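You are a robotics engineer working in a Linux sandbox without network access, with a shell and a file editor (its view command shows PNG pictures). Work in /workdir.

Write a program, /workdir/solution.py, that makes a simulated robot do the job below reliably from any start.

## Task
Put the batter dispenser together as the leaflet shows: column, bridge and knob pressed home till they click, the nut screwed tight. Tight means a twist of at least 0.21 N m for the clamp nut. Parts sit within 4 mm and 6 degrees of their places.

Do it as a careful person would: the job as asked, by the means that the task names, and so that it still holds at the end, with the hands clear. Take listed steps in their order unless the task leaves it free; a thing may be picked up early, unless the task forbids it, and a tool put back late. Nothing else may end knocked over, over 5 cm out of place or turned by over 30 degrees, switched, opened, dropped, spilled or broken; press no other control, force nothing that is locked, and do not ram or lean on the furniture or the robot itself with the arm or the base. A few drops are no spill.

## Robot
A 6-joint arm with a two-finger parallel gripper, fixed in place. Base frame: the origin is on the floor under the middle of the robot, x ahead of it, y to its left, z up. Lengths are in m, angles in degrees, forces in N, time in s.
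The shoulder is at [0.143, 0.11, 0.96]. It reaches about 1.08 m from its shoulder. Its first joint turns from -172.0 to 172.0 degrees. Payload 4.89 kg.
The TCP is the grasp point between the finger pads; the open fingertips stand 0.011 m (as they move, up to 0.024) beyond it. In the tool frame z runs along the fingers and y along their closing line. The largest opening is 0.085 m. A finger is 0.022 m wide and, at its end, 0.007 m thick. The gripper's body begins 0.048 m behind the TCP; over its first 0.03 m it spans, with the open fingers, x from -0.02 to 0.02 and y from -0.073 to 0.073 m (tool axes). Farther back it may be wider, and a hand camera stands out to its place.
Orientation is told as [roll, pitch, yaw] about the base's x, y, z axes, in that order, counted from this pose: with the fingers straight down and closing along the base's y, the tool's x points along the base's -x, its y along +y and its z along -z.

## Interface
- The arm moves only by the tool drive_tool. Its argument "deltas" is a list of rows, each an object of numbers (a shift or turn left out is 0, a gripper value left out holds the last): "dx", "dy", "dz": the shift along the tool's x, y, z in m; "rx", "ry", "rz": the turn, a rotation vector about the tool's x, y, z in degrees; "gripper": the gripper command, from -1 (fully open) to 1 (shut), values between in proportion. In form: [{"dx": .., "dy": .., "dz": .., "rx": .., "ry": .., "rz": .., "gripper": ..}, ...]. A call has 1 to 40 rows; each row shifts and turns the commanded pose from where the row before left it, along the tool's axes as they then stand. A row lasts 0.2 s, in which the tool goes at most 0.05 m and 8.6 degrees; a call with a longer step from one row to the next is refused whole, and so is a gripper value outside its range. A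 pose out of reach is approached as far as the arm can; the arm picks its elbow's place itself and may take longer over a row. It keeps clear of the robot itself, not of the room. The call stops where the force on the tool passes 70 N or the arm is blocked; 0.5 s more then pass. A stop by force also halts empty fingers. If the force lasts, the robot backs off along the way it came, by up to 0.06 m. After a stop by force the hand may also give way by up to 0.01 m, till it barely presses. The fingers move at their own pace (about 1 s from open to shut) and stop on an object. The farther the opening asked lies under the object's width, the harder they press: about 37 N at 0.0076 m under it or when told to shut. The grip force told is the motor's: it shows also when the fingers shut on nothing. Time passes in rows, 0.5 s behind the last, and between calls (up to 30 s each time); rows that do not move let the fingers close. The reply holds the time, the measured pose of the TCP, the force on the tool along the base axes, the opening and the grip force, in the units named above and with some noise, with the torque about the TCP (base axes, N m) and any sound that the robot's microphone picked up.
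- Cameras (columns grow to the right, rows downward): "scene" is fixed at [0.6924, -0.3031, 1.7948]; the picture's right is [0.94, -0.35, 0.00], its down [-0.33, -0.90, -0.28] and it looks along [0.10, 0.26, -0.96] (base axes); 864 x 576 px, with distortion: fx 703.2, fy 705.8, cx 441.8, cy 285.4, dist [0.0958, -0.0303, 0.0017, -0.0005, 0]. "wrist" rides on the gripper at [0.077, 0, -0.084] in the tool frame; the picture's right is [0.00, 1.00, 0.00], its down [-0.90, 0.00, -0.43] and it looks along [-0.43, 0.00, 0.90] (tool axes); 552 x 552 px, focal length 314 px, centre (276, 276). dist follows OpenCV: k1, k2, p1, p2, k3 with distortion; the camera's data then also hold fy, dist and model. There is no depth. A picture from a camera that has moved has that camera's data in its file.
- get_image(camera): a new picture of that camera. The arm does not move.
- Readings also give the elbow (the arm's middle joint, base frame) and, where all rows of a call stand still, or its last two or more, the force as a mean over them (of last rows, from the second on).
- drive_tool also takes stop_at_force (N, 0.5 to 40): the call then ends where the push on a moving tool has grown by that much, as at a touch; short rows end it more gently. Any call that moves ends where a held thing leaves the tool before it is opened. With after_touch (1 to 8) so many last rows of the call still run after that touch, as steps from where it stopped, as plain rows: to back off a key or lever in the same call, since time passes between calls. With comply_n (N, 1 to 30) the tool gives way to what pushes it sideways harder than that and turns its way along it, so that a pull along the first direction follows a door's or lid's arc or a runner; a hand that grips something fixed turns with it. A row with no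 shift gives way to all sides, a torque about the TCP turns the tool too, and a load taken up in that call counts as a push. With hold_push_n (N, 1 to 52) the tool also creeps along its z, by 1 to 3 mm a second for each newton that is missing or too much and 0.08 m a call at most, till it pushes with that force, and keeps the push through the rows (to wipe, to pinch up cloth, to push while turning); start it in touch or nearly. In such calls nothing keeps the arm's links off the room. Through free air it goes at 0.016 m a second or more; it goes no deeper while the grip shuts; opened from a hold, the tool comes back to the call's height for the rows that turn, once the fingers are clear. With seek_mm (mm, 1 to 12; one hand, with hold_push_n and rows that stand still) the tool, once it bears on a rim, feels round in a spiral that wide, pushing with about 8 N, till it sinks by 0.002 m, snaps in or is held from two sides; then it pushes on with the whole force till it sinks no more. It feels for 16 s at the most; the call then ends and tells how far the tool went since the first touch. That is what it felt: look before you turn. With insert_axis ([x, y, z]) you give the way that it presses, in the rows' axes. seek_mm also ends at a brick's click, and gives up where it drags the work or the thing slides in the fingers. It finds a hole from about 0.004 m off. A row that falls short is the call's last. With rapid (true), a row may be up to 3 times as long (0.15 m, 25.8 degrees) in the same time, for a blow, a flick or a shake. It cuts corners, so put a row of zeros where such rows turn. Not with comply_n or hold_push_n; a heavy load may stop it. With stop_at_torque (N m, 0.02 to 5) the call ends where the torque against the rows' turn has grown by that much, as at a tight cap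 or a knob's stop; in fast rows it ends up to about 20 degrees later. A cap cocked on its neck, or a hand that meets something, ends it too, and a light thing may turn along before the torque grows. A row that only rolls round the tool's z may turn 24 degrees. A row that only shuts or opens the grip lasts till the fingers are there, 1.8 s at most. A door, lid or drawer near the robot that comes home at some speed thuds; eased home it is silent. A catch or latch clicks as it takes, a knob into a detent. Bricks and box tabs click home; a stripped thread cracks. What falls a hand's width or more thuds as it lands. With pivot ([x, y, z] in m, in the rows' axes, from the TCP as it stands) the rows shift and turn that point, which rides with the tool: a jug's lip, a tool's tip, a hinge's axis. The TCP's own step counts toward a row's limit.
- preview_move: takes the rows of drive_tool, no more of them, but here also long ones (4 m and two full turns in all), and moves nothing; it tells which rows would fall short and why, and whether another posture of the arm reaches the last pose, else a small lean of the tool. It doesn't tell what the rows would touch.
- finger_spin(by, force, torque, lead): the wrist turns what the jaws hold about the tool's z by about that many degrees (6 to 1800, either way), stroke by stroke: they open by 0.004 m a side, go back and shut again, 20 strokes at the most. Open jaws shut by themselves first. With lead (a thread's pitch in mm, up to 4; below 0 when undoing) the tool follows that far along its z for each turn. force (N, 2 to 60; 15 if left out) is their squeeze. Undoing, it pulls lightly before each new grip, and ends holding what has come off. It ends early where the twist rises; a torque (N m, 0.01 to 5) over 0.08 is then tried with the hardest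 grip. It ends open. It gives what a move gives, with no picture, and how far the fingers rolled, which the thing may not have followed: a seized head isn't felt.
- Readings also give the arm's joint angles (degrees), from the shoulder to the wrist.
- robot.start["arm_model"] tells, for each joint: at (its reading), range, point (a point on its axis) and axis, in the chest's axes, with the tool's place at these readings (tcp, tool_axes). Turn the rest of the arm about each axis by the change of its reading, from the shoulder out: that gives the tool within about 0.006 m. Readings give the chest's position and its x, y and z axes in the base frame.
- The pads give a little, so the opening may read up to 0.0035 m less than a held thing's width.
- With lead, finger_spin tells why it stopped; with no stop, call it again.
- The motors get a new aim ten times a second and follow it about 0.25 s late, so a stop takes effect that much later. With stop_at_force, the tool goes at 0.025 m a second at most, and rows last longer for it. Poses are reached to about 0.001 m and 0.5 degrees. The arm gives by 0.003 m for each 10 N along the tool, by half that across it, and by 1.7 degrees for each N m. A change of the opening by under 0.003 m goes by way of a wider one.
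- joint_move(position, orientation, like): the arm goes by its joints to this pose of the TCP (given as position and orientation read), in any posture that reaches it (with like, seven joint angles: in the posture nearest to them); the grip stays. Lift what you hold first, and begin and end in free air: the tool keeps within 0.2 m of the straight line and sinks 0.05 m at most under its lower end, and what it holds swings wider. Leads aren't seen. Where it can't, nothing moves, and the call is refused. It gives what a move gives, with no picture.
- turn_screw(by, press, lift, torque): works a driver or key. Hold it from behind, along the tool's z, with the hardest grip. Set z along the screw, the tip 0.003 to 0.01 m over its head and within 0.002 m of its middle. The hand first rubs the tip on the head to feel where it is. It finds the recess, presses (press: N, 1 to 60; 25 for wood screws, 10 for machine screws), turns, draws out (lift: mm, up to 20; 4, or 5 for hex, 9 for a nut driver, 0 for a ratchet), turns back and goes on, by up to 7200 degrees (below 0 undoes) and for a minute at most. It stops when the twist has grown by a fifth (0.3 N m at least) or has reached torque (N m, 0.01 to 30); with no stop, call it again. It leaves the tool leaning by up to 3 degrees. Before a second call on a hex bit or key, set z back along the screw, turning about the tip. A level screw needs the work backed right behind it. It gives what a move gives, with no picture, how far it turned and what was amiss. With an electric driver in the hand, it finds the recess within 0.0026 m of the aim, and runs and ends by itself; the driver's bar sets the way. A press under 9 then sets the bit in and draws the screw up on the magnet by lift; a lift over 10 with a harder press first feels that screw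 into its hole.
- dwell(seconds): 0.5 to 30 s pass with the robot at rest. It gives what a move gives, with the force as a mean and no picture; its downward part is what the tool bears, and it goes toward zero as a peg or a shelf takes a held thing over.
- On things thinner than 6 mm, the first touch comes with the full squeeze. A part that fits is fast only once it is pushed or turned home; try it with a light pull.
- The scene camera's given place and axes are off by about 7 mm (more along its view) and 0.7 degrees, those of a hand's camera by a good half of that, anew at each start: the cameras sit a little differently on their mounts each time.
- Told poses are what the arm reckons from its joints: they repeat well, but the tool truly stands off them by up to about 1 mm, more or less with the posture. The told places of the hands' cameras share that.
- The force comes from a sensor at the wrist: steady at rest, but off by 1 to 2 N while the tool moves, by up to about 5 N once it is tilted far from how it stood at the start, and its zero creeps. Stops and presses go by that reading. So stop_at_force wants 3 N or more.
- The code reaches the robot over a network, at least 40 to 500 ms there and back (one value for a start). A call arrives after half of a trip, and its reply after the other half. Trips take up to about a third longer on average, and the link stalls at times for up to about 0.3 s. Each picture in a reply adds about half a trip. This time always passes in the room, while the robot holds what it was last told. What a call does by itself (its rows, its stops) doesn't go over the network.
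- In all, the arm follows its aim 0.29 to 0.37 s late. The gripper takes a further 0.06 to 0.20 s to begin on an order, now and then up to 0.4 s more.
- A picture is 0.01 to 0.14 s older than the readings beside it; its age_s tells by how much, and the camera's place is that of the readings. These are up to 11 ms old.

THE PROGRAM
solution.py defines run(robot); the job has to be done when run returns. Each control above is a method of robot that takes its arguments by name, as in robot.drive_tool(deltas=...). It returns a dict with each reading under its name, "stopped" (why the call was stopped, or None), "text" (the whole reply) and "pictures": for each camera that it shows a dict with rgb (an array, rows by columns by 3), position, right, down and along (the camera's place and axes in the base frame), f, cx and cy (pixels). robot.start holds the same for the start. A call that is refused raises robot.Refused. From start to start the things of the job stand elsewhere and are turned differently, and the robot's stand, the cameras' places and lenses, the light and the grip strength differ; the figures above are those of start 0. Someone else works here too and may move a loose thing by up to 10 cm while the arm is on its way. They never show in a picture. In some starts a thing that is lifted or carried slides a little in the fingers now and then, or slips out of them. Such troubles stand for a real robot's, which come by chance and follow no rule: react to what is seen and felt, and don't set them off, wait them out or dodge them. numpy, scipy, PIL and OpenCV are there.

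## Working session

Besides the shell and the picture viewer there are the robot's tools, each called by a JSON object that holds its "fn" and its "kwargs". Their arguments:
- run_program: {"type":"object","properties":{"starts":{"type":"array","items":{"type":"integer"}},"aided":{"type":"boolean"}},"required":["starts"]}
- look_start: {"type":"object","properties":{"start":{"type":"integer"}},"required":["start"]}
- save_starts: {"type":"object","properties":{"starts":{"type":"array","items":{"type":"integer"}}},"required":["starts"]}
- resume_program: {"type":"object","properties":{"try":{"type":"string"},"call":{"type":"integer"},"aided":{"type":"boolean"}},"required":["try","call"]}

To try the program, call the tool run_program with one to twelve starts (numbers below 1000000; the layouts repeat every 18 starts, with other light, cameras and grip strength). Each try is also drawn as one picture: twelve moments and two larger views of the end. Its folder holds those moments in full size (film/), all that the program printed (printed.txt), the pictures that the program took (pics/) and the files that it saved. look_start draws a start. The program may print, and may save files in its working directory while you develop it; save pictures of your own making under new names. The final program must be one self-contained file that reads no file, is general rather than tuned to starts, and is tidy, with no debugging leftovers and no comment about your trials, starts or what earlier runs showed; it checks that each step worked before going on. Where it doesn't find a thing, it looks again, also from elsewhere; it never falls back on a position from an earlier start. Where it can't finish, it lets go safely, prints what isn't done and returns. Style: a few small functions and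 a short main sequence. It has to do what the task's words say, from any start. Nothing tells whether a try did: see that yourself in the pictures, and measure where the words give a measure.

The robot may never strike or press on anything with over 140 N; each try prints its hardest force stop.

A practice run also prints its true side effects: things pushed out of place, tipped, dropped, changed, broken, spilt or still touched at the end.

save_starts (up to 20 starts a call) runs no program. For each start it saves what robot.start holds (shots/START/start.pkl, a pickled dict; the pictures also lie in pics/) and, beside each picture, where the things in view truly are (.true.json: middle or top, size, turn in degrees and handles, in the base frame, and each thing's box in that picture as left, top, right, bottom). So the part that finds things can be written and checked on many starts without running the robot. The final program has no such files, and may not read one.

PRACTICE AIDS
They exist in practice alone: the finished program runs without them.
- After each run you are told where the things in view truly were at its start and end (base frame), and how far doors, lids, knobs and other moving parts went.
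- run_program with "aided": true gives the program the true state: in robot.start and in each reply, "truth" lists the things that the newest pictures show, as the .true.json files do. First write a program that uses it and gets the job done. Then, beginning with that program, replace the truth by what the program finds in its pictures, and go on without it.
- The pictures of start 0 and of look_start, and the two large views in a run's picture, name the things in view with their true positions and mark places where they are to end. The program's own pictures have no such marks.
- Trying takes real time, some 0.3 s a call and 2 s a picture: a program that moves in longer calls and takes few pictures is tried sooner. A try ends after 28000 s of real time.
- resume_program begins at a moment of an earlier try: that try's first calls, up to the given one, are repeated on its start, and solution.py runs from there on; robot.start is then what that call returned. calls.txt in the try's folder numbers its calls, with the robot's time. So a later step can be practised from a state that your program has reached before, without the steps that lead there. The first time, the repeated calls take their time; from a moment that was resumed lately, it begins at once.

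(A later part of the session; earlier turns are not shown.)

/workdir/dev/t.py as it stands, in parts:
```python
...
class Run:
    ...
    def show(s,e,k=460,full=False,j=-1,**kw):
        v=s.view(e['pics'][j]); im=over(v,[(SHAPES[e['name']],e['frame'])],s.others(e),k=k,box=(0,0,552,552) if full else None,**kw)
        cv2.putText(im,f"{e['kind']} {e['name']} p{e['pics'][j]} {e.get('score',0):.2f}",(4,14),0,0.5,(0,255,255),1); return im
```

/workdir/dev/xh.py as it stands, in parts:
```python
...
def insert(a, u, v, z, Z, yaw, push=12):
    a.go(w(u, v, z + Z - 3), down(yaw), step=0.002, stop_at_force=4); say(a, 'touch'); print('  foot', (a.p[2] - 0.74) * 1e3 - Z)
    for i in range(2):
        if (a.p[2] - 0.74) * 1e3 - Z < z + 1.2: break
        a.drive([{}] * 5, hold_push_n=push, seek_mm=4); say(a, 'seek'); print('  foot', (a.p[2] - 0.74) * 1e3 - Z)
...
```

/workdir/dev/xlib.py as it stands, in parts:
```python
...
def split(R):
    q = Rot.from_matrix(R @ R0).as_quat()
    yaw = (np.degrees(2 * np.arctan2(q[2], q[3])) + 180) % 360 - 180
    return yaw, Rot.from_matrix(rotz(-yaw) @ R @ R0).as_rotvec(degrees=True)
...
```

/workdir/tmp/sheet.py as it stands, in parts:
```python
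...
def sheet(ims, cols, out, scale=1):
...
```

{"fn": "run_program", "kwargs": {"starts": [0,2,4,5,6,9,10,11,12,13,14,15], "aided": true}}

```text
start 0: the program ran to its end; ended at 1482 s after 518 calls; force stops 0; side effects: none; picture: runs/021_start0/film.png
truly, at the start (base frame, m): drip pan middle [0.682, -0.011, 0.757], turned -45.0 degrees; drip grate middle [0.76, -0.088, 0.761], turned -45.0 degrees; ring arm middle [0.552, -0.036, 0.772], turned 143.0 degrees; batter hopper middle [0.85, -0.187, 0.801], turned -45.0 degrees; plunger rod middle [0.622, 0.05, 0.822], turned -45.0 degrees; return spring middle [0.722, -0.285, 0.758], turned -42.0 degrees; stand column middle [0.581, 0.091, 0.833], turned -45.0 degrees; clamp nut middle [0.984, -0.278, 0.748], turned 8.0 degrees; guide bridge middle [0.68, -0.127, 0.759], turned -45.0 degrees; plunger knob middle [0.928, -0.354, 0.755], turned -45.0 degrees; draining board middle [0.704, -0.088, 0.755], turned -45.0 degrees
truly, at the end (base frame, m): drip pan middle [0.848, 0.014, 0.763], turned -45.0 degrees; drip grate middle [0.848, 0.014, 0.771], turned -45.0 degrees; ring arm middle [0.819, 0.044, 0.888], turned -45.0 degrees; batter hopper middle [0.861, 0.001, 0.919], turned -45.0 degrees; plunger rod middle [0.849, 0.014, 0.942], turned -39.0 degrees; return spring middle [0.849, 0.013, 0.951], turned -30.0 degrees; stand column middle [0.782, 0.081, 0.831], turned -45.0 degrees; clamp nut middle [0.782, 0.081, 0.908], turned -16.0 degrees; guide bridge middle [0.848, 0.014, 0.975], turned -45.0 degrees; plunger knob middle [0.849, 0.014, 1.015], turned -33.0 degrees
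Trying again: the fingers missed the pan.
Trying again: there is no way to grip the pan where it was seen.
Trying again: the fingers missed the pan.
[1067 #356 p78] SCREWED 19 grip 36.0 torques [(35, 29)]
The nut took 0.35 N m.
END pan 1.3/-0/0 grate 1.3/-0/0 column 0.0/-0/0 arm 1.2/-0/0 nut 0.0/0/0 hopper 1.1/-0/0 rod 0.3/0/0 spring 1.0/0/0 bridge 1.4/-0/0 knob 0.3/0/0
clicks 3 cpu 260 clock 1481.8

start 2: the program ran to its end; ended at 1394 s after 529 calls; force stops 0; side effects: none; picture: runs/021_start2/film.png
truly, at the start (base frame, m): drip pan middle [0.753, -0.011, 0.757], turned -45.0 degrees; drip grate middle [0.831, -0.088, 0.761], turned -45.0 degrees; ring arm middle [0.589, 0.004, 0.77], turned 150.0 degrees; batter hopper middle [0.92, -0.187, 0.801], turned -45.0 degrees; plunger rod middle [0.692, 0.05, 0.822], turned -45.0 degrees; return spring middle [0.691, -0.162, 0.758], turned 107.0 degrees; stand column middle [0.651, 0.091, 0.833], turned -45.0 degrees; clamp nut middle [0.752, -0.217, 0.748], turned -45.0 degrees; guide bridge middle [0.75, -0.127, 0.759], turned -45.0 degrees; plunger knob middle [0.817, -0.293, 0.755], turned 157.0 degrees; draining board middle [0.774, -0.088, 0.755], turned -45.0 degrees; dispenser base middle [0.898, 0.035, 0.761], turned -45.0 degrees
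truly, at the end (base frame, m): drip pan middle [0.919, 0.015, 0.763], turned -45.0 degrees; drip grate middle [0.92, 0.015, 0.771], turned -45.0 degrees; ring arm middle [0.89, 0.044, 0.888], turned -45.0 degrees; batter hopper middle [0.932, 0.003, 0.919], turned -43.0 degrees; plunger rod middle [0.919, 0.015, 0.942], turned -167.0 degrees; return spring middle [0.918, 0.015, 0.951], turned 105.0 degrees; stand column middle [0.852, 0.081, 0.831], turned -45.0 degrees; clamp nut middle [0.852, 0.081, 0.908], turned -80.0 degrees; guide bridge middle [0.919, 0.015, 0.975], turned -45.0 degrees; plunger knob middle [0.919, 0.015, 1.015], turned 23.0 degrees
[840 #335 p52] SCREWED 19 grip 20.9 torques [(28, -29), (27, -32), (29, -35)]
The nut took 0.29 N m.
Trying again: the fingers missed the knob.
END pan 1.2/-0/0 grate 1.4/-0/0 column 0.0/-0/0 arm 0.8/-0/0 nut 0.0/0/0 hopper 2.0/2/0 rod 1.2/0/0 spring 1.7/0/0 bridge 1.3/-0/0 knob 1.2/0/0
clicks 3 cpu 63 clock 1392.9

start 4: the program ran to its end; ended at 821 s after 229 calls; force stops 0; side effects: bd knob on the floor; picture: runs/021_start4/film.png
truly, at the start (base frame, m): drip pan middle [0.788, 0.166, 0.757], turned -45.0 degrees; drip grate middle [0.866, 0.088, 0.761], turned -45.0 degrees; ring arm middle [0.621, 0.211, 0.766], turned -51.0 degrees; batter hopper middle [0.956, -0.01, 0.801], turned -45.0 degrees; plunger rod middle [0.728, 0.227, 0.822], turned -45.0 degrees; return spring middle [0.762, -0.02, 0.758], turned 99.0 degrees; stand column middle [0.687, 0.268, 0.833], turned -45.0 degrees; clamp nut middle [0.718, 0.015, 0.748], turned 26.0 degrees; guide bridge middle [0.786, 0.05, 0.759], turned -45.0 degrees; plunger knob middle [0.888, -0.165, 0.755], turned -164.0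 degrees; draining board middle [0.81, 0.088, 0.755], turned -45.0 degrees
truly, at the end (base frame, m): drip pan middle [0.955, 0.191, 0.763], turned 135.0 degrees; drip grate middle [0.956, 0.192, 0.771], turned -45.0 degrees; ring arm middle [0.731, 0.16, 0.759], turned -93.0 degrees; batter hopper middle [0.951, -0.19, 0.771], turned -13.0 degrees; stand column middle [0.887, 0.258, 0.831], turned -45.0 degrees; guide bridge middle [0.886, -0.045, 0.749], turned -33.0 degrees; draining board middle [0.958, 0.028, 0.771], turned -48.0 degrees; dispenser base middle [0.933, 0.212, 0.761], turned -45.0 degrees
Trying again: the fingers missed the pan.
[389 #128 p40] SLID column 0.19 0.34 0.62 [-0.8  0.1  5.3 -0.4 14.1  0.1] err [-0.1 -0.1 -1.5] tilt 14/12
Trying again: the column doesn't go onto its seat.
[444 #139 p42] SLID column 0.3 0.38 0.72 [-1.1  0.1 -2.3  0.7  9.3 -0.2] err [ 0.5  0.4 -0.4] tilt 10/9
Trying again: there is no way to grip the arm where it was seen.
Not done: the hopper and the rod and the arm can't be found. Still loose: arm, nut, hopper, rod, spring, bridge, knob.
END pan 1.3/0/0 grate 2.6/0/0 column 0.0/0/0 arm 240.3/-48/14 nut 336.5/0/0 hopper 396.9/32/71 rod 137.2/0/20 spring 344.0/0/0 bridge 333.0/12/180 knob 1113.1/0/180
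clicks 1 cpu 1248 clock 820.5

start 5: the program ran to its end; ended at 1084 s after 437 calls; force stops 0; side effects: none; picture: runs/021_start5/film.png
truly, at the start (base frame, m): drip pan middle [0.612, 0.06, 0.757], turned -45.0 degrees; drip grate middle [0.689, -0.018, 0.761], turned -45.0 degrees; ring arm middle [0.573, 0.21, 0.752], turned -40.0 degrees; batter hopper middle [0.779, -0.116, 0.801], turned -45.0 degrees; plunger rod middle [0.551, 0.121, 0.822], turned -45.0 degrees; return spring middle [0.69, -0.251, 0.758], turned -55.0 degrees; stand column middle [0.51, 0.162, 0.833], turned -45.0 degrees; clamp nut middle [0.706, -0.164, 0.756], turned 135.0 degrees; guide bridge middle [0.609, -0.056, 0.759], turned -45.0 degrees; plunger knob middle [0.51, -0.065, 0.755], turned -138.0 degrees; draining board middle [0.633, -0.018, 0.755], turned -45.0 degrees
truly, at the end (base frame, m): drip pan middle [0.778, 0.085, 0.763], turned -45.0 degrees; drip grate middle [0.778, 0.085, 0.771], turned -45.0 degrees; ring arm middle [0.748, 0.114, 0.888], turned -45.0 degrees; batter hopper middle [0.79, 0.073, 0.919], turned -44.0 degrees; plunger rod middle [0.777, 0.085, 0.942], turned -43.0 degrees; clamp nut middle [0.711, 0.152, 0.908], turned 106.0 degrees; guide bridge middle [0.777, 0.085, 0.975], turned -42.0 degrees; plunger knob middle [0.777, 0.085, 1.015], turned -138.0 degrees
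[684 #275 p50] SCREWED 19 grip 41.4 torques [(29, 151)]
The nut took 0.29 N m.
END pan 0.3/-0/0 grate 0.3/-0/0 column 0.0/-0/0 arm 1.0/-0/0 nut 0.0/0/0 hopper 1.4/1/0 rod 1.3/0/0 spring 1.1/0/0 bridge 1.4/3/0 knob 1.3/0/0
clicks 3 cpu 70 clock 1084.2

start 6: the program ran to its end; ended at 1277 s after 444 calls; force stops 0; side effects: none; picture: runs/021_start6/film.png
truly, at the start (base frame, m): drip pan middle [0.647, 0.095, 0.757], turned -45.0 degrees; drip grate middle [0.725, 0.018, 0.761], turned -45.0 degrees; ring arm middle [0.496, 0.112, 0.773], turned -39.0 degrees; batter hopper middle [0.814, -0.08, 0.801], turned -45.0 degrees; plunger rod middle [0.586, 0.156, 0.822], turned -45.0 degrees; return spring middle [0.937, -0.186, 0.758], turned -137.0 degrees; stand column middle [0.545, 0.197, 0.833], turned -45.0 degrees; clamp nut middle [0.741, -0.129, 0.756], turned 135.0 degrees; guide bridge middle [0.644, -0.021, 0.759], turned -45.0 degrees; plunger knob middle [0.91, -0.287, 0.755], turned -124.0 degrees; folded yellow t-shirt middle [0.555, 0.456, 0.771], turned -44.0 degrees; folded yellow t-shirt middle [0.559, 0.466, 0.75], turned -46.0 degrees; drip needle middle [0.32, 0.571, 0.792], turned 135.0 degrees; coffee flask middle [0.419, 0.6, 0.776], turned -45.0 degrees; grounds cup middle [0.48, 0.661, 0.774], turned -45.0 degrees; cork funnel middle [0.35, 0.654, 0.748], turned 135.0 degrees
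truly, at the end (base frame, m): drip pan middle [0.814, 0.12, 0.763], turned -45.0 degrees; drip grate middle [0.814, 0.121, 0.771], turned -44.0 degrees; ring arm middle [0.783, 0.149, 0.888], turned -45.0 degrees; batter hopper middle [0.825, 0.108, 0.919], turned -43.0 degrees; plunger rod middle [0.812, 0.12, 0.942], turned -52.0 degrees; stand column middle [0.746, 0.187, 0.831], turned -45.0 degrees; clamp nut middle [0.746, 0.187, 0.908], turned 116.0 degrees; guide bridge middle [0.812, 0.12, 0.975], turned -45.0 degrees; plunger knob middle [0.812, 0.12, 1.015], turned -127.0 degrees
[776 #274 p50] SCREWED 19 grip 35.8 torques [(32, 161)]
The nut took 0.32 N m.
END pan 0.5/-0/0 grate 1.0/1/0 column 0.0/-0/0 arm 1.1/-0/0 nut 0.0/0/0 hopper 1.5/2/0 rod 1.5/0/0 spring 1.5/0/0 bridge 1.6/-0/0 knob 1.5/0/0
clicks 3 cpu 60 clock 1275.9

start 9: the program ran to its end; ended at 1486 s after 521 calls; force stops 0; side effects: none; picture: runs/021_start9/film.png
truly, at the start (base frame, m): drip pan middle [0.647, 0.095, 0.757], turned -45.0 degrees; drip grate middle [0.725, 0.018, 0.761], turned -45.0 degrees; ring arm middle [0.423, 0.167, 0.757], turned 95.0 degrees; batter hopper middle [0.814, -0.08, 0.801], turned -45.0 degrees; plunger rod middle [0.586, 0.156, 0.822], turned -45.0 degrees; return spring middle [0.603, -0.085, 0.758], turned 35.0 degrees; stand column middle [0.545, 0.197, 0.833], turned -45.0 degrees; clamp nut middle [0.896, -0.28, 0.748], turned -160.0 degrees; guide bridge middle [0.644, -0.021, 0.759], turned -45.0 degrees; plunger knob middle [0.665, -0.145, 0.755], turned -154.0 degrees; draining board middle [0.668, 0.018, 0.755], turned -45.0 degrees; dispenser base middle [0.792, 0.141, 0.761], turned -45.0 degrees
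truly, at the end (base frame, m): drip pan middle [0.812, 0.12, 0.763], turned -45.0 degrees; drip grate middle [0.811, 0.12, 0.771], turned -45.0 degrees; ring arm middle [0.783, 0.149, 0.888], turned -47.0 degrees; batter hopper middle [0.824, 0.105, 0.919], turned -45.0 degrees; plunger rod middle [0.811, 0.117, 0.942], turned -55.0 degrees; clamp nut middle [0.746, 0.187, 0.908], turned 180.0 degrees; guide bridge middle [0.812, 0.118, 0.975], turned -45.0 degrees; plunger knob middle [0.812, 0.117, 1.015], turned -152.0 degrees
Trying again: the arm slipped out of the fingers.
Trying again: the arm slipped out of the fingers.
Trying again: the arm slipped out of the fingers.
[1042 #360 p77] SCREWED 19 grip 40.2 torques [(30, 227)]
The nut took 0.30 N m.
END pan 1.4/-0/0 grate 2.4/-0/0 column 0.0/-2/0 arm 1.0/-2/0 nut 0.0/0/0 hopper 3.3/-0/0 rod 3.9/0/0 spring 2.5/0/0 bridge 2.6/-0/0 knob 3.4/0/0
clicks 3 cpu 121 clock 1485.4

start 10: the program ran to its end; ended at 1681 s after 656 calls; force stops 0; side effects: none; picture: runs/021_start10/film.png
truly, at the start (base frame, m): drip pan middle [0.859, 0.025, 0.757], turned -45.0 degrees; drip grate middle [0.937, -0.053, 0.761], turned -45.0 degrees; ring arm middle [0.837, 0.174, 0.752], turned 120.0 degrees; batter hopper middle [1.027, -0.151, 0.801], turned -45.0 degrees; plunger rod middle [0.798, 0.086, 0.822], turned -45.0 degrees; return spring middle [0.685, -0.025, 0.758], turned 13.0 degrees; stand column middle [0.757, 0.127, 0.833], turned -45.0 degrees; clamp nut middle [0.878, -0.205, 0.748], turned 144.0 degrees; guide bridge middle [0.856, -0.091, 0.759], turned -45.0 degrees; plunger knob middle [0.921, -0.261, 0.755], turned -85.0 degrees; drip needle middle [0.532, 0.5, 0.792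], turned 135.0 degrees; drip needle middle [0.493, 0.54, 0.792], turned 135.0 degrees; coffee flask middle [0.631, 0.529, 0.776], turned -45.0 degrees; cork funnel middle [0.562, 0.583, 0.748], turned 135.0 degrees
truly, at the end (base frame, m): drip pan middle [1.025, 0.05, 0.763], turned 134.0 degrees; drip grate middle [1.026, 0.05, 0.771], turned -45.0 degrees; ring arm middle [0.996, 0.079, 0.888], turned -45.0 degrees; batter hopper middle [1.038, 0.036, 0.919], turned -44.0 degrees; plunger rod middle [1.026, 0.048, 0.942], turned -47.0 degrees; return spring middle [1.026, 0.049, 0.951], turned -2.0 degrees; stand column middle [0.959, 0.117, 0.831], turned -135.0 degrees; clamp nut middle [0.959, 0.117, 0.908], turned 111.0 degrees; guide bridge middle [1.025, 0.049, 0.975], turned -45.0 degrees; plunger knob middle [1.026, 0.048, 1.015], turned -78.0 degrees
Trying again: there is no way to grip the pan where it was seen.
[1163 #480 p77] SCREWED 12 grip 20.3 torques [(11, -67), (13, 134), (9, 82), (8, 168), (10, -107), (31, 156)]
The nut took 0.31 N m.
END pan 1.4/-1/0 grate 0.4/-0/0 column 0.0/-0/0 arm 1.0/-0/0 nut 0.0/0/0 hopper 1.9/1/0 rod 2.1/0/0 spring 1.2/0/0 bridge 1.9/-0/0 knob 2.1/0/0
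clicks 3 cpu 181 clock 1680.6

start 11: the program ran to its end; ended at 1521 s after 490 calls; force stops 0; side effects: none; picture: runs/021_start11/film.png
truly, at the start (base frame, m): drip pan middle [0.788, 0.166, 0.757], turned -45.0 degrees; drip grate middle [0.866, 0.088, 0.761], turned -45.0 degrees; ring arm middle [0.593, 0.219, 0.763], turned 140.0 degrees; batter hopper middle [0.956, -0.01, 0.801], turned -45.0 degrees; plunger rod middle [0.728, 0.227, 0.822], turned -45.0 degrees; return spring middle [0.861, -0.14, 0.758], turned -63.0 degrees; stand column middle [0.687, 0.268, 0.833], turned -45.0 degrees; clamp nut middle [0.882, -0.058, 0.756], turned 135.0 degrees; guide bridge middle [0.786, 0.05, 0.759], turned -45.0 degrees; plunger knob middle [1.039, -0.226, 0.755], turned -91.0 degrees; folded yellow t-shirt middle [0.696, 0.527, 0.771], turned -44.0 degrees; folded yellow t-shirt middle [0.7, 0.537, 0.75], turned -46.0 degrees
truly, at the end (base frame, m): drip pan middle [0.954, 0.191, 0.763], turned 135.0 degrees; drip grate middle [0.954, 0.192, 0.771], turned -45.0 degrees; ring arm middle [0.925, 0.221, 0.888], turned -45.0 degrees; batter hopper middle [0.967, 0.18, 0.919], turned -43.0 degrees; plunger rod middle [0.954, 0.192, 0.942], turned -45.0 degrees; return spring middle [0.954, 0.193, 0.951], turned -63.0 degrees; stand column middle [0.887, 0.258, 0.831], turned -45.0 degrees; clamp nut middle [0.888, 0.258, 0.908], turned 113.0 degrees; guide bridge middle [0.954, 0.192, 0.975], turned -44.0 degrees; plunger knob middle [0.954, 0.192, 1.015], turned -80.0 degrees
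Trying again: the column slipped out of the fingers.
Trying again: the fingers missed the arm.
[1013 #321 p64] SCREWED 19 grip 20.6 torques [(30, 158)]
The nut took 0.30 N m.
END pan 0.3/0/0 grate 1.2/0/0 column 0.0/0/0 arm 0.9/0/0 nut 1.0/0/0 hopper 2.0/2/0 rod 1.2/0/0 spring 2.2/0/0 bridge 1.3/1/0 knob 1.2/0/0
clicks 3 cpu 187 clock 1520.0

start 12: the program ran to its end; ended at 1081 s after 434 calls; force stops 0; side effects: none; picture: runs/021_start12/film.png
truly, at the start (base frame, m): drip pan middle [0.753, 0.06, 0.757], turned -45.0 degrees; drip grate middle [0.831, -0.018, 0.761], turned -45.0 degrees; ring arm middle [0.629, 0.065, 0.77], turned -45.0 degrees; batter hopper middle [0.92, -0.116, 0.801], turned -45.0 degrees; plunger rod middle [0.692, 0.121, 0.822], turned -45.0 degrees; return spring middle [0.932, -0.291, 0.758], turned 108.0 degrees; stand column middle [0.651, 0.162, 0.833], turned -45.0 degrees; clamp nut middle [0.993, -0.317, 0.748], turned -50.0 degrees; guide bridge middle [0.75, -0.056, 0.759], turned -45.0 degrees; plunger knob middle [0.805, -0.217, 0.755], turned 36.0 degrees
truly, at the end (base frame, m): drip pan middle [0.919, 0.085, 0.763], turned -45.0 degrees; drip grate middle [0.919, 0.085, 0.771], turned -45.0 degrees; ring arm middle [0.889, 0.114, 0.888], turned -46.0 degrees; batter hopper middle [0.93, 0.071, 0.919], turned -45.0 degrees; plunger rod middle [0.917, 0.084, 0.942], turned 179.0 degrees; return spring middle [0.918, 0.083, 0.951], turned 116.0 degrees; stand column middle [0.852, 0.152, 0.831], turned -46.0 degrees; clamp nut middle [0.852, 0.152, 0.908], turned -61.0 degrees; guide bridge middle [0.918, 0.084, 0.975], turned -45.0 degrees; plunger knob middle [0.917, 0.084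, 1.015], turned -105.0 degrees
[677 #272 p50] SCREWED 19 grip 29.9 torques [(31, -15)]
The nut took 0.31 N m.
END pan 0.6/0/0 grate 0.6/0/0 column 0.0/-1/0 arm 0.6/-1/0 nut 0.0/0/0 hopper 1.6/0/0 rod 1.8/0/0 spring 1.6/0/0 bridge 1.0/0/0 knob 1.8/0/0
clicks 3 cpu 58 clock 1080.7

start 13: the program ran to its end; ended at 1168 s after 447 calls; force stops 0; side effects: none; picture: runs/021_start13/film.png
truly, at the start (base frame, m): drip pan middle [0.788, 0.025, 0.757], turned -45.0 degrees; drip grate middle [0.866, -0.053, 0.761], turned -45.0 degrees; ring arm middle [0.551, 0.09, 0.757], turned 138.0 degrees; batter hopper middle [0.956, -0.151, 0.801], turned -45.0 degrees; plunger rod middle [0.728, 0.086, 0.822], turned -45.0 degrees; return spring middle [0.846, -0.158, 0.766], turned -45.0 degrees; stand column middle [0.687, 0.127, 0.833], turned -45.0 degrees; clamp nut middle [0.795, -0.199, 0.748], turned 108.0 degrees; guide bridge middle [0.786, -0.091, 0.759], turned -45.0 degrees; plunger knob middle [0.925, -0.242, 0.763], turned 135.0 degrees; draining board middle [0.81, -0.053, 0.755], turned -45.0 degrees; dispenser base middle [0.933, 0.071, 0.761], turned -45.0 degrees
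truly, at the end (base frame, m): drip pan middle [0.955, 0.05, 0.763], turned -45.0 degrees; drip grate middle [0.954, 0.049, 0.771], turned -45.0 degrees; ring arm middle [0.924, 0.078, 0.888], turned -47.0 degrees; batter hopper middle [0.966, 0.035, 0.919], turned -44.0 degrees; plunger rod middle [0.953, 0.047, 0.942], turned -43.0 degrees; return spring middle [0.952, 0.047, 0.951], turned -167.0 degrees; stand column middle [0.887, 0.117, 0.831], turned -47.0 degrees; clamp nut middle [0.887, 0.117, 0.908], turned 82.0 degrees; guide bridge middle [0.953, 0.047, 0.975], turned -45.0 degrees; plunger knob middle [0.953, 0.047, 1.015], turned 138.0 degrees
[733 #286 p50] SCREWED 19 grip 24.2 torques [(29, 129)]
The nut took 0.29 N m.
END pan 1.2/0/0 grate 0.5/0/0 column 0.0/-2/0 arm 1.2/-2/0 nut 0.0/0/0 hopper 1.9/1/0 rod 2.7/0/0 spring 3.1/0/0 bridge 2.7/0/0 knob 2.7/0/0
clicks 3 cpu 49 clock 1167.2

start 14: the program ran to its end; ended at 1338 s after 480 calls; force stops 0; side effects: none; picture: runs/021_start14/film.png
truly, at the start (base frame, m): drip pan middle [0.718, 0.095, 0.757], turned -45.0 degrees; drip grate middle [0.795, 0.018, 0.761], turned -45.0 degrees; ring arm middle [0.523, 0.145, 0.762], turned -28.0 degrees; batter hopper middle [0.885, -0.08, 0.801], turned -45.0 degrees; plunger rod middle [0.657, 0.156, 0.822], turned -45.0 degrees; return spring middle [0.848, -0.254, 0.758], turned 130.0 degrees; stand column middle [0.616, 0.197, 0.833], turned -45.0 degrees; clamp nut middle [0.624, -0.045, 0.748], turned 59.0 degrees; guide bridge middle [0.715, -0.021, 0.759], turned -45.0 degrees; plunger knob middle [0.763, -0.166, 0.755], turned 31.0 degrees; draining board middle [0.739, 0.018, 0.755], turned -45.0 degrees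; dispenser base middle [0.863, 0.141, 0.761], turned -45.0 degrees
truly, at the end (base frame, m): drip pan middle [0.884, 0.121, 0.763], turned -46.0 degrees; drip grate middle [0.884, 0.121, 0.771], turned -45.0 degrees; ring arm middle [0.854, 0.149, 0.888], turned -45.0 degrees; batter hopper middle [0.895, 0.107, 0.919], turned -46.0 degrees; plunger rod middle [0.883, 0.119, 0.942], turned 172.0 degrees; return spring middle [0.883, 0.12, 0.951], turned 132.0 degrees; stand column middle [0.817, 0.187, 0.831], turned -45.0 degrees; clamp nut middle [0.817, 0.187, 0.908], turned 40.0 degrees; guide bridge middle [0.883, 0.12, 0.975], turned -45.0 degrees; plunger knob middle [0.883, 0.119, 1.015], turned -47.0 degrees
[742 #270 p50] SCREWED 19 grip 39.0 torques [(33, 86)]
The nut took 0.33 N m.
END pan 1.8/-0/0 grate 1.8/1/0 column 0.0/1/0 arm 0.5/1/0 nut 0.0/0/0 hopper 1.4/-0/0 rod 0.6/0/0 spring 1.0/0/0 bridge 1.1/1/0 knob 0.6/0/0
clicks 3 cpu 54 clock 1337.5

start 15: the program ran to its end; ended at 1154 s after 444 calls; force stops 0; side effects: none; picture: runs/021_start15/film.png
truly, at the start (base frame, m): drip pan middle [0.753, -0.011, 0.757], turned -45.0 degrees; drip grate middle [0.831, -0.088, 0.761], turned -45.0 degrees; ring arm middle [0.548, 0.035, 0.763], turned -68.0 degrees; batter hopper middle [0.92, -0.187, 0.801], turned -45.0 degrees; plunger rod middle [0.692, 0.05, 0.822], turned -45.0 degrees; return spring middle [0.801, -0.265, 0.758], turned -91.0 degrees; stand column middle [0.651, 0.091, 0.833], turned -45.0 degrees; clamp nut middle [0.683, -0.163, 0.748], turned -32.0 degrees; guide bridge middle [0.75, -0.127, 0.759], turned -45.0 degrees; plunger knob middle [0.85, -0.315, 0.755], turned -136.0 degrees
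truly, at the end (base frame, m): drip pan middle [0.919, 0.015, 0.763], turned -45.0 degrees; drip grate middle [0.92, 0.015, 0.771], turned -45.0 degrees; ring arm middle [0.89, 0.044, 0.888], turned -45.0 degrees; batter hopper middle [0.931, 0.002, 0.919], turned -45.0 degrees; plunger rod middle [0.919, 0.014, 0.942], turned -176.0 degrees; return spring middle [0.919, 0.014, 0.951], turned -81.0 degrees; stand column middle [0.852, 0.081, 0.831], turned -45.0 degrees; clamp nut middle [0.852, 0.081, 0.908], turned -43.0 degrees; guide bridge middle [0.919, 0.015, 0.975], turned -45.0 degrees; plunger knob middle [0.919, 0.014, 1.015], turned 94.0 degrees
[707 #277 p50] SCREWED 19 grip 30.7 torques [(29, 3)]
The nut took 0.29 N m.
END pan 1.1/-0/0 grate 1.3/-0/0 column 0.0/-0/0 arm 0.8/-0/0 nut 0.0/0/0 hopper 1.4/-0/0 rod 0.3/0/0 spring 0.3/0/0 bridge 1.2/-0/0 knob 0.3/0/0
clicks 3 cpu 52 clock 1154.2
```

```bash
cd /workdir && grep -v "seen\|there" runs/021_start4/log.txt | cut -c1-190 | head -70
```

```text
[42 #12 p5] mount [933.1 212.5 739.0   0.0   0.0 -45.3]
[106 #30 p13] sits pan [-165.9  -24.8   -5.7] 0.05
[118 #35 p14] TRUTH MOVED pan [-28.0 -11.0   0.0] tilt 0
[125 #37 p14] grip pan 3 17.8 [ 0.5  0.3 -0.6  0.1  0.3 -0.1] lean 7.0 
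[125 #37 p14] TROUBLE the fingers missed the pan
[206 #57 p22] sits pan [-194.5  -34.8   -5.5] 0.73
[241 #65 p23] grip pan 56 22.8 [-0.2 -0.8 -0.3 -0.3  0.1 -0.1] lean 7.0 
[251 #68 p24] held pan err [-0.3 -0.1 -1.3] tilt 0/0
[257 #71 p24] touch pan [-0.4 -0.0  0.5] F [ 1.6 -0.4  0.3] M [ 5.0 25.0 -1.0] o 56 stop
[274 #78 p26] sits pan [-0.0  0.4  0.2] 0.37
[285 #83 p28] sits pan [-0.1  0.2  0.1] 0.41
[298 #88 p30] sits grate [ -88.1 -102.5  -10.0] 0.44
[315 #95 p31] grip grate 48 22.3 [ 0.5  0.3 -0.1  0.3 -0.1  0.1] lean 7.0 
[320 #98 p32] held grate err [ 0.2  0.4 -0.9] tilt 0/1
[326 #101 p32] touch grate [-0.2 -0.2  0.4] F [0.9 0.4 0.0] M [-7.0 14.0 -2.0] o 48 stop
[343 #108 p34] sits grate [ 0.6  0.7 -0.2] 0.35
[368 #118 p38] sits column [-201.3   10.2    2.5] 5.9
[382 #125 p39] grip column 20 22.9 [-0.1 -0.3 -0.4 -0.2 -0.5  0.1] lean 0.0 
[382 #126 p39] TRUTH MOVED arm [-2.0  2.0 28.0] tilt 10
[382 #126 p39] TRUTH MOVED hopper [-1.0 -1.0  6.0] tilt 4
[382 #126 p39] TRUTH MOVED rod [ 0.0 -3.0 26.0] tilt 4
[382 #126 p39] TRUTH MOVED bridge [-2.0  1.0 15.0] tilt 4
[382 #126 p39] TRUTH MOVED board [-2.0  2.0 16.0] tilt 4
[384 #127 p39] TRUTH MOVED arm [130.0 -41.0 -34.0] tilt 17
[384 #127 p39] TRUTH MOVED hopper [  -4.0 -179.0  -36.0] tilt 71
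[384 #127 p39] TRUTH MOVED rod [144.0 -57.0   5.0] tilt 27
[384 #127 p39] TRUTH MOVED bridge [102.0 -95.0 -25.0] tilt 180
[384 #127 p39] TRUTH MOVED knob [-131.0  -92.0 -740.0] tilt 180
[384 #127 p39] TRUTH MOVED board [159.0 -47.0   8.0] tilt 18
[389 #127 p39] HEARD thud, thud -> 0
[389 #128 p40] SLID column 0.19 0.34 0.62 [-0.8  0.1  5.3 -0.4 14.1  0.1] err [-0.1 -0.1 -1.5] tilt 14/12
[393 #130 p41] held column 0.59 0.67 0.67 [-0.2 -0.0 -0.4 -0.2 -1.4  0.1] err [-0.2  0.4 -0.6] tilt 1/3
[396 #132 p41] touch column [ 0.1  0.2 51.5] F [ 0.8  0.7 -1.2] M [-13.0  19.0   3.0] o 20 stop
[398 #133 p41] push column [ 0.2  0.2 51.2] F [0.5 0.7 0.0] M [-6.0  7.0  0.0] o 20 stop
[398 #134 p41] TRUTH MOVED arm [-17.0 -12.0  -1.0] tilt 14
[398 #134 p41] TRUTH MOVED rod [ -6.0 -11.0  -9.0] tilt 20
[398 #134 p41] TRUTH MOVED board [ -8.0 -14.0  -8.0] tilt 12
[415 #134 p41] STOP stopped in row 5: it sank and bears again, or is held from two sides; the commanded pose is now the 
[415 #134 p41] seek column [-5.7  1.7 34.8] F [ 1.1 -0.3 -0.4] M [ 0.0 12.0  4.0] o 20 stop
[417 #135 p41] push column [-5.0  1.6 34.7] F [ 1.4  0.3 -0.8] M [-2.0  4.0  2.0] o 20 stop
[435 #136 p41] seek column [-2.9  4.4 31.4] F [ 0.9 -0.3  6.4] M [-24.0   9.0   1.0] o 20 
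[437 #137 p41] TROUBLE the column doesn't go onto its seat
[444 #139 p42] SLID column 0.3 0.38 0.72 [-1.1  0.1 -2.3  0.7  9.3 -0.2] err [ 0.5  0.4 -0.4] tilt 10/9
[448 #141 p43] held column 0.68 0.75 0.72 [ 0.0  0.0  0.6  0.1 -0.1  0.0] err [ 0.7  0.8 -1.3] tilt 0/0
[455 #144 p43] touch column [ 0.6  0.7 -0.4] F [ 2.1  0.3 -0.1] M [-6.0 28.0  8.0] o 20 stop
[456 #145 p43] push column [ 1.0  0.7 -0.5] F [1.4 0.0 0.4] M [-3.0 22.0  7.0] o 20 stop
[490 #157 p47] sits column [-360.9   14.6   -5.5] 15.25
[505 #164 p48] grip column 20 22.9 [-0.2  0.0 -0.3 -0.2  0.2  0.3] lean 0.0 
[514 #167 p49] held column 0.51 0.68 0.68 [0.0 0.2 0.5 0.1 0.1 0.0] err [-0.2  0.8 -0.6] tilt 0/0
[519 #170 p49] touch column [ 0.3  0.6 33.8] F [ 1.4  0.5 -1.4] M [-9.0 23.0 -1.0] o 20 stop
[525 #171 p49] HEARD snap -> 1
[525 #171 p49] push column [-0.2  0.2  0.2] F [ 1.3 -0.4 -2.6] M [-7.0  6.0 -1.0] o 20 stop
[543 #178 p51] sits column [ 0.3 -0.3  0.1] 3.07
[555 #183 p53] sits column [ 0.1 -0.2  0.3] 2.65
[593 #193 p57] sits arm [-194.1  -60.0 -128.9] 49.88
```

View /workdir/runs/021_start4/film.png

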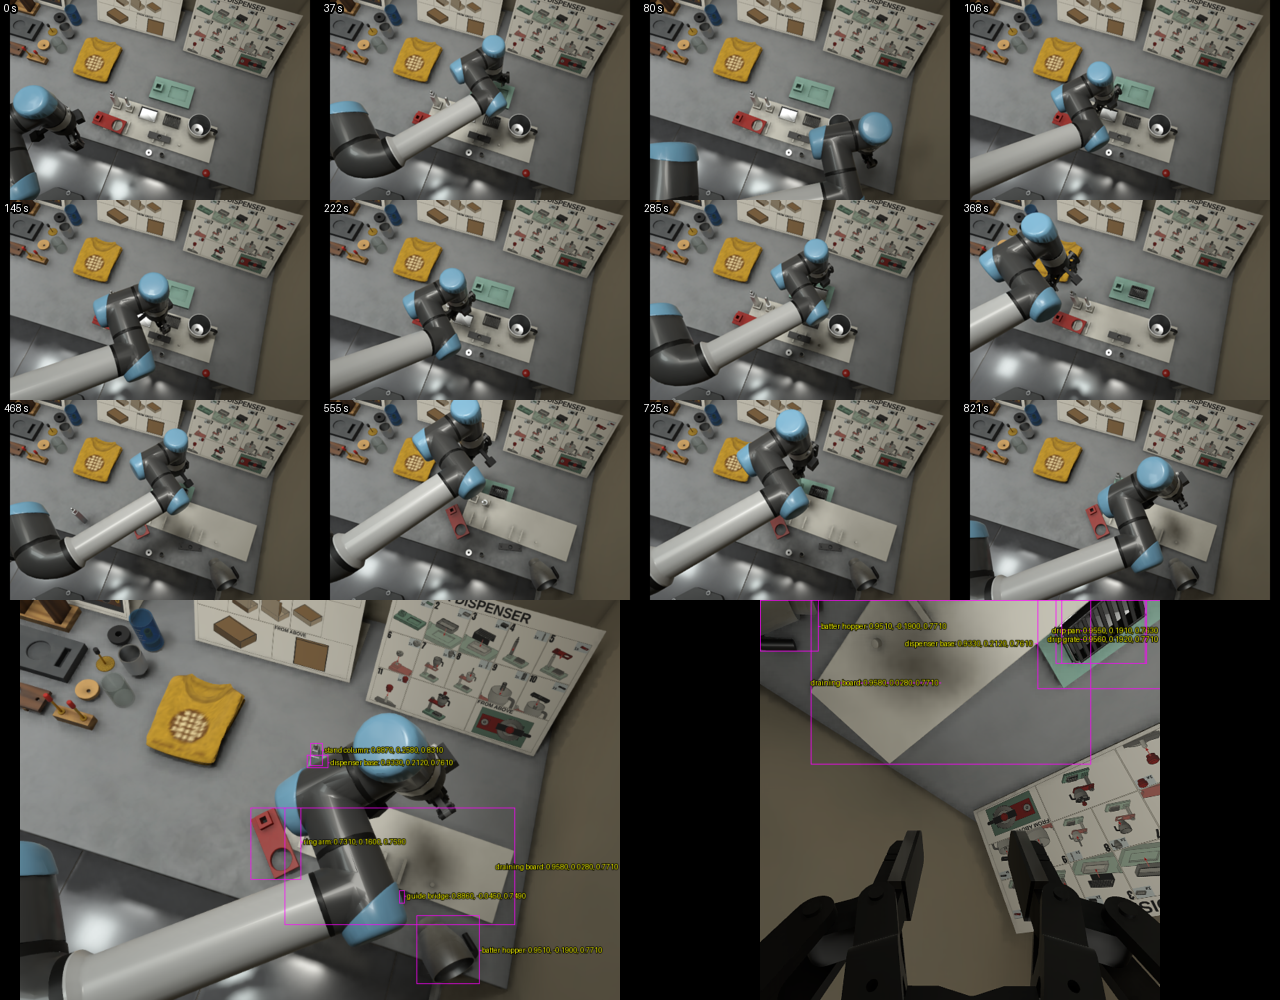

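```bash
cd /workdir && sed -n '124,128p' runs/021_start4/calls.txt | cut -c1-260; grep "column" runs/021_start4/log.txt | head -6 | cut -c1-170; for s in 0 2 5 6 9 10 11 12 13 14 15; do echo "$s: $(grep 'sits column' runs/021_start$s/log.txt | sed 's/.*column//' | awk '{printf "%s ", $NF}')"; done; grep -h "TRUTH MOVED" runs/021_start{0,2,5,6,9,10,11,12,13,14,15}/log.txt | cut -c1-100 | head -30
```

```text
124 380.5 s drive_tool
125 381.9 s drive_tool
126 383.8 s drive_tool
127 389.3 s drive_tool
128 389.4 s get_image
[62 #20 p9] seen column 0.72 0.72 [ 0.3 -0.8 -0.1  0.0  0.0  1.7] err [-0.7 -0.3 -0.7] tilt 0/0
[149 #47 p18] seen column 0.74 0.74 [ 0.2  0.4 -0.1  0.0  0.0  0.3] err [-0.3 -0.2 -0.9] tilt 0/0
[368 #118 p38] seen column 0.63 0.63/0.63 [-1.1  0.3  0.0  0.0  0.0 -7.9] err [-0.9  0.8 -0.8] tilt 0/0
[368 #118 p38] sits column [-201.3   10.2    2.5] 5.9
[374 #121 p39] there column 0.36 [ 0.8 -0.6]
[382 #125 p39] grip column 20 22.9 [-0.1 -0.3 -0.4 -0.2 -0.5  0.1] lean 0.0 
0: 0.91 0.67 0.4 
2: 1.36 0.16 0.47 
5: 1.0 0.9 0.88 
6: 1.14 0.75 0.07 
9: 1.78 1.52 0.95 0.38 0.51 0.29 
10: 0.11 0.72 1.19 0.68 
11: 4.41 0.58 0.58 0.91 0.75 
12: 0.08 1.49 0.55 
13: 1.61 1.8 0.09 
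14: 2.23 2.93 2.48 
15: 1.3 0.58 0.29 
[119 #36 p14] TRUTH MOVED pan [-28.0 -10.0   0.0] tilt 0
[126 #39 p14] TRUTH MOVED pan [-11.0 -11.0   0.0] tilt 0
[363 #90 p33] TRUTH MOVED pan [ 18.0 -21.0   0.0] tilt 1
[363 #90 p33] TRUTH MOVED bridge [-4.0 -5.0  0.0] tilt 0
[1268 #485 p90] TRUTH MOVED knob [-45.0  56.0   0.0] tilt 0
[471 #140 p43] TRUTH MOVED arm [-48.0  53.0 -11.0] tilt 0
[1413 #454 p97] TRUTH MOVED spring [-2.0  6.0  2.0] tilt 0
```

```bash
cd /workdir && echo S0; sed -n '/TRUTH MOVED pan/,/sits grate/p' runs/021_start0/log.txt | grep "pan" | cut -c1-170 | head -30; echo S10; sed -n '1,/sits grate/p' runs/021_start10/log.txt | grep "pan" | cut -c1-170 | head -24
```

```text
S0
[119 #36 p14] TRUTH MOVED pan [-28.0 -10.0   0.0] tilt 0
[126 #38 p14] grip pan 3 32.3 [ 0.6 -0.3 -1.3  0.2  0.3  0.3] lean 1.04 
[126 #38 p14] TROUBLE the fingers missed the pan
[126 #39 p14] TRUTH MOVED pan [-11.0 -11.0   0.0] tilt 0
[150 #48 p18] seen pan 0.23 0.23 [-1.8 11.8 -0.1 -0.0 -0.0 -0.4] err [44.2 31.0 -1.1] tilt 1/0
[150 #48 p18] seen pan 0.8 of18  err [ 0.1 -0.1 -0.5] tilt 180/0
[207 #58 p22] seen pan 0.8 of35  err [ 0.0  0.4 -0.4] tilt 180/0
[207 #58 p22] sits pan [-203.4  -46.0   -5.5] 180.0
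[207 #58 p22] TROUBLE there is no way to grip the pan where it was seen
[256 #68 p26] seen pan 0.52 of17  err [ -1.6 -15.8  -0.5] tilt 180/0
[313 #78 p30] seen pan 0.54 of35  err [-17.6  -0.2  -0.2] tilt 2/0
[338 #83 p32] seen pan 0.53 of35  err [-16.5  -1.2  -0.1] tilt 2/0
[338 #83 p32] sits pan [-220.0  -47.7   -5.1] 88.26
[357 #86 p33] there pan 0.26 [-0.1  2.8]
[363 #90 p33] TRUTH MOVED pan [ 18.0 -21.0   0.0] tilt 1
[365 #90 p33] grip pan 3 31.6 [ 0.5  0.8 -0.5 -0.3 -0.1 -0.1] lean 5.95 
[365 #90 p33] TROUBLE the fingers missed the pan
[388 #100 p37] seen pan 0.72 of18  err [-0.7  0.3 -0.5] tilt 180/0
[444 #110 p41] seen pan 0.81 of35  err [-0.3  0.5 -1.7] tilt 1/0
[444 #110 p41] sits pan [-185.5  -66.8   -6.6] 2.01
[463 #113 p42] there pan 0.53 [-0.7 -0.7]
[471 #117 p42] grip pan 56 35.8 [-0.3 -0.0  0.2 -0.2  0.1  0.0] lean 1.01 
[477 #120 p43] held pan err [-0.4  0.3 -1.9] tilt 0/1
[482 #123 p43] touch pan [-0.1  0.0  0.7] F [-0.5  0.4 -0.3] M [ -7.0 -10.0   1.0] o 56 stop
[499 #130 p45] seen pan 0.84 0.84/0.83 [ 0.1  0.1 -0.2  0.0  0.0  0.1] err [ 0.1  0.4 -1.3] tilt 0/0
[499 #130 p45] sits pan [-0.1  0.0 -0.2] 0.06
[510 #135 p47] seen pan 0.81 0.81/0.80 [-0.1  0.1 -0.1  0.0  0.0 -0.0] err [ 0.2  0.3 -1.3] tilt 0/0
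[510 #135 p47] sits pan [-0.1 -0.1 -0.3] 0.04
S10
[58 #20 p9] seen pan 0.69 0.69 [ 0.4 -0.4  0.2  0.0  0.0 -0.1] err [-0.5  0.8 -0.3] tilt 0/0
[116 #30 p13] seen pan 0.78 0.78/0.78 [ 0.5  0.4 -0.7  0.0  0.0  0.2] err [ 0.1  0.7 -1.0] tilt 0/0
[116 #30 p13] sits pan [-166.2  -25.1   -5.8] 0.01
[123 #33 p14] there pan 0.6 [-0.0  0.0]
[132 #37 p14] grip pan 56 20.8 [-0.3 -0.4 -0.5  0.1 -0.4 -0.3] lean 21.0 
[143 #40 p15] held pan err [ 0.8  0.8 -0.9] tilt 0/0
[149 #43 p15] touch pan [ 0.3 -0.3  0.5] F [ 0.1 -0.3 -1.1] M [-8.0 -3.0  4.0] o 56 stop
[167 #50 p17] seen pan 0.82 0.64/0.82 [-0.9 -1.1 -1.2 -2.0  1.9 -0.8] err [ 1.3  1.0 -2.5] tilt 3/0
[167 #50 p17] sits pan [ 1.0  0.2 -1.2] 2.87
[192 #60 p21] seen pan 0.84 0.84/0.85 [-0.1  0.2 -0.2 -0.0 -0.0  0.1] err [ 1.1  0.8 -2.7] tilt 3/0
[192 #60 p21] sits pan [ 1.1  0.2 -1.4] 2.82
[192 #60 p21] TROUBLE there is no way to grip the pan where it was seen
[224 #70 p25] seen pan 0.36 of9  err [-9.7  4.6  5.3] tilt 0/0
[266 #78 p29] seen pan 0.85 of17  err [-0.9  1.5 -1.3] tilt 0/0
[322 #88 p33] seen pan 0.82 of34  err [ 1.3  1.1 -2.9] tilt 2/0
[322 #88 p33] sits pan [ 1.0  0.3 -1.8] 2.14
[322 #88 p33] sits pan [ 1.0  0.3 -1.8] 2.14
[350 #93 p35] seen pan 0.74 0.74/0.77 [-0.2 -0.2  0.1  0.0  0.0  0.1] err [ 1.1  1.2 -2.9] tilt 2/0
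[350 #93 p35] sits pan [ 0.8  0.4 -1.7] 2.11
```

```bash
cd /workdir && cat tmp/sh.py | cut -c1-200; cat > tmp/v1.py <<'E'
import sys; sys.path.insert(0,'/workdir/dev')
from t import *
ims=[]
for a in sys.argv[1:]:
    r,name,ps=a.split(':'); R=Run(r)
    for p in ps.split(','):
        es=[e for e in R.log if e['name']==name and e['kind'] in('seen','held') and e['pics'] and e['pics'][-1]==int(p) and e['frame'] is not None]
        e=es[-1]
        for j in range(-min(2,len(e['pics'])),0): ims.append(R.show(e,k=330,j=j,pad=25))
sheet(ims,'/workdir/tmp/a.png',cols=4) if 'cols' in sheet.__code__.co_varnames else sheet(ims)
E
cat tmp/sheet.py | head -20
```

```text
import sys; sys.path.insert(0,'/workdir/dev')
from t import *
# usage: sh.py run pics(a-b,c) [full] [size] [cols]
r=Run(sys.argv[1]); want=[]
for x in sys.argv[2].split(','):
    a=list(map(int,x.split('-'))); want+=range(a[0],a[-1]+1)
full='full' in sys.argv; nums=[int(x) for x in sys.argv[3:] if x.isdigit()]
k=nums[0] if nums else 460; cols=nums[1] if len(nums)>1 else 4
ims=[]
for i in want:
    es=[e for e in r.log if e['name'] and e['frame'] is not None and e['pics'][-1]==i]
    if 'raw' in sys.argv or not es:
        im=cv2.resize((255*(cv2.imdecode(r.pics[i]['rgb'],1)/255)**.75).astype(np.uint8),(k,k),interpolation=cv2.INTER_AREA); cv2.putText(im,f'p{i}',(4,14),0,0.5,(0,255,255),1); ims.append(im)
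    else: ims+=[r.show(e,k,full,dots='nodots' not in sys.argv,pad=25) for e in es]
sheet(ims,cols,'/workdir/tmp/a.png')
import sys, pickle, numpy as np, cv2
def sheet(ims, cols, out, scale=1):
    ims=[cv2.resize(i,None,fx=scale,fy=scale,interpolation=cv2.INTER_CUBIC if scale>1 else cv2.INTER_AREA) if scale!=1 else i for i in ims]
    h=max(i.shape[0] for i in ims); w=max(i.shape[1] for i in ims)
    rows=(len(ims)+cols-1)//cols
    S=np.zeros((h*rows,w*cols,3),np.uint8)
    for k,i in enumerate(ims):
        S[(k//cols)*h:(k//cols)*h+i.shape[0],(k%cols)*w:(k%cols)*w+i.shape[1]]=i
    cv2.imwrite(out,S[...,::-1])
```

```bash
cd /workdir && export OMP_NUM_THREADS=1 && sed -i '$d' tmp/v1.py && echo "sheet(ims,4,'/workdir/tmp/a.png')" >> tmp/v1.py && python tmp/v1.py 21_4:column:38,51 21_10:pan:17,33 21_0:pan:22,32
```

```text
(no output)
```

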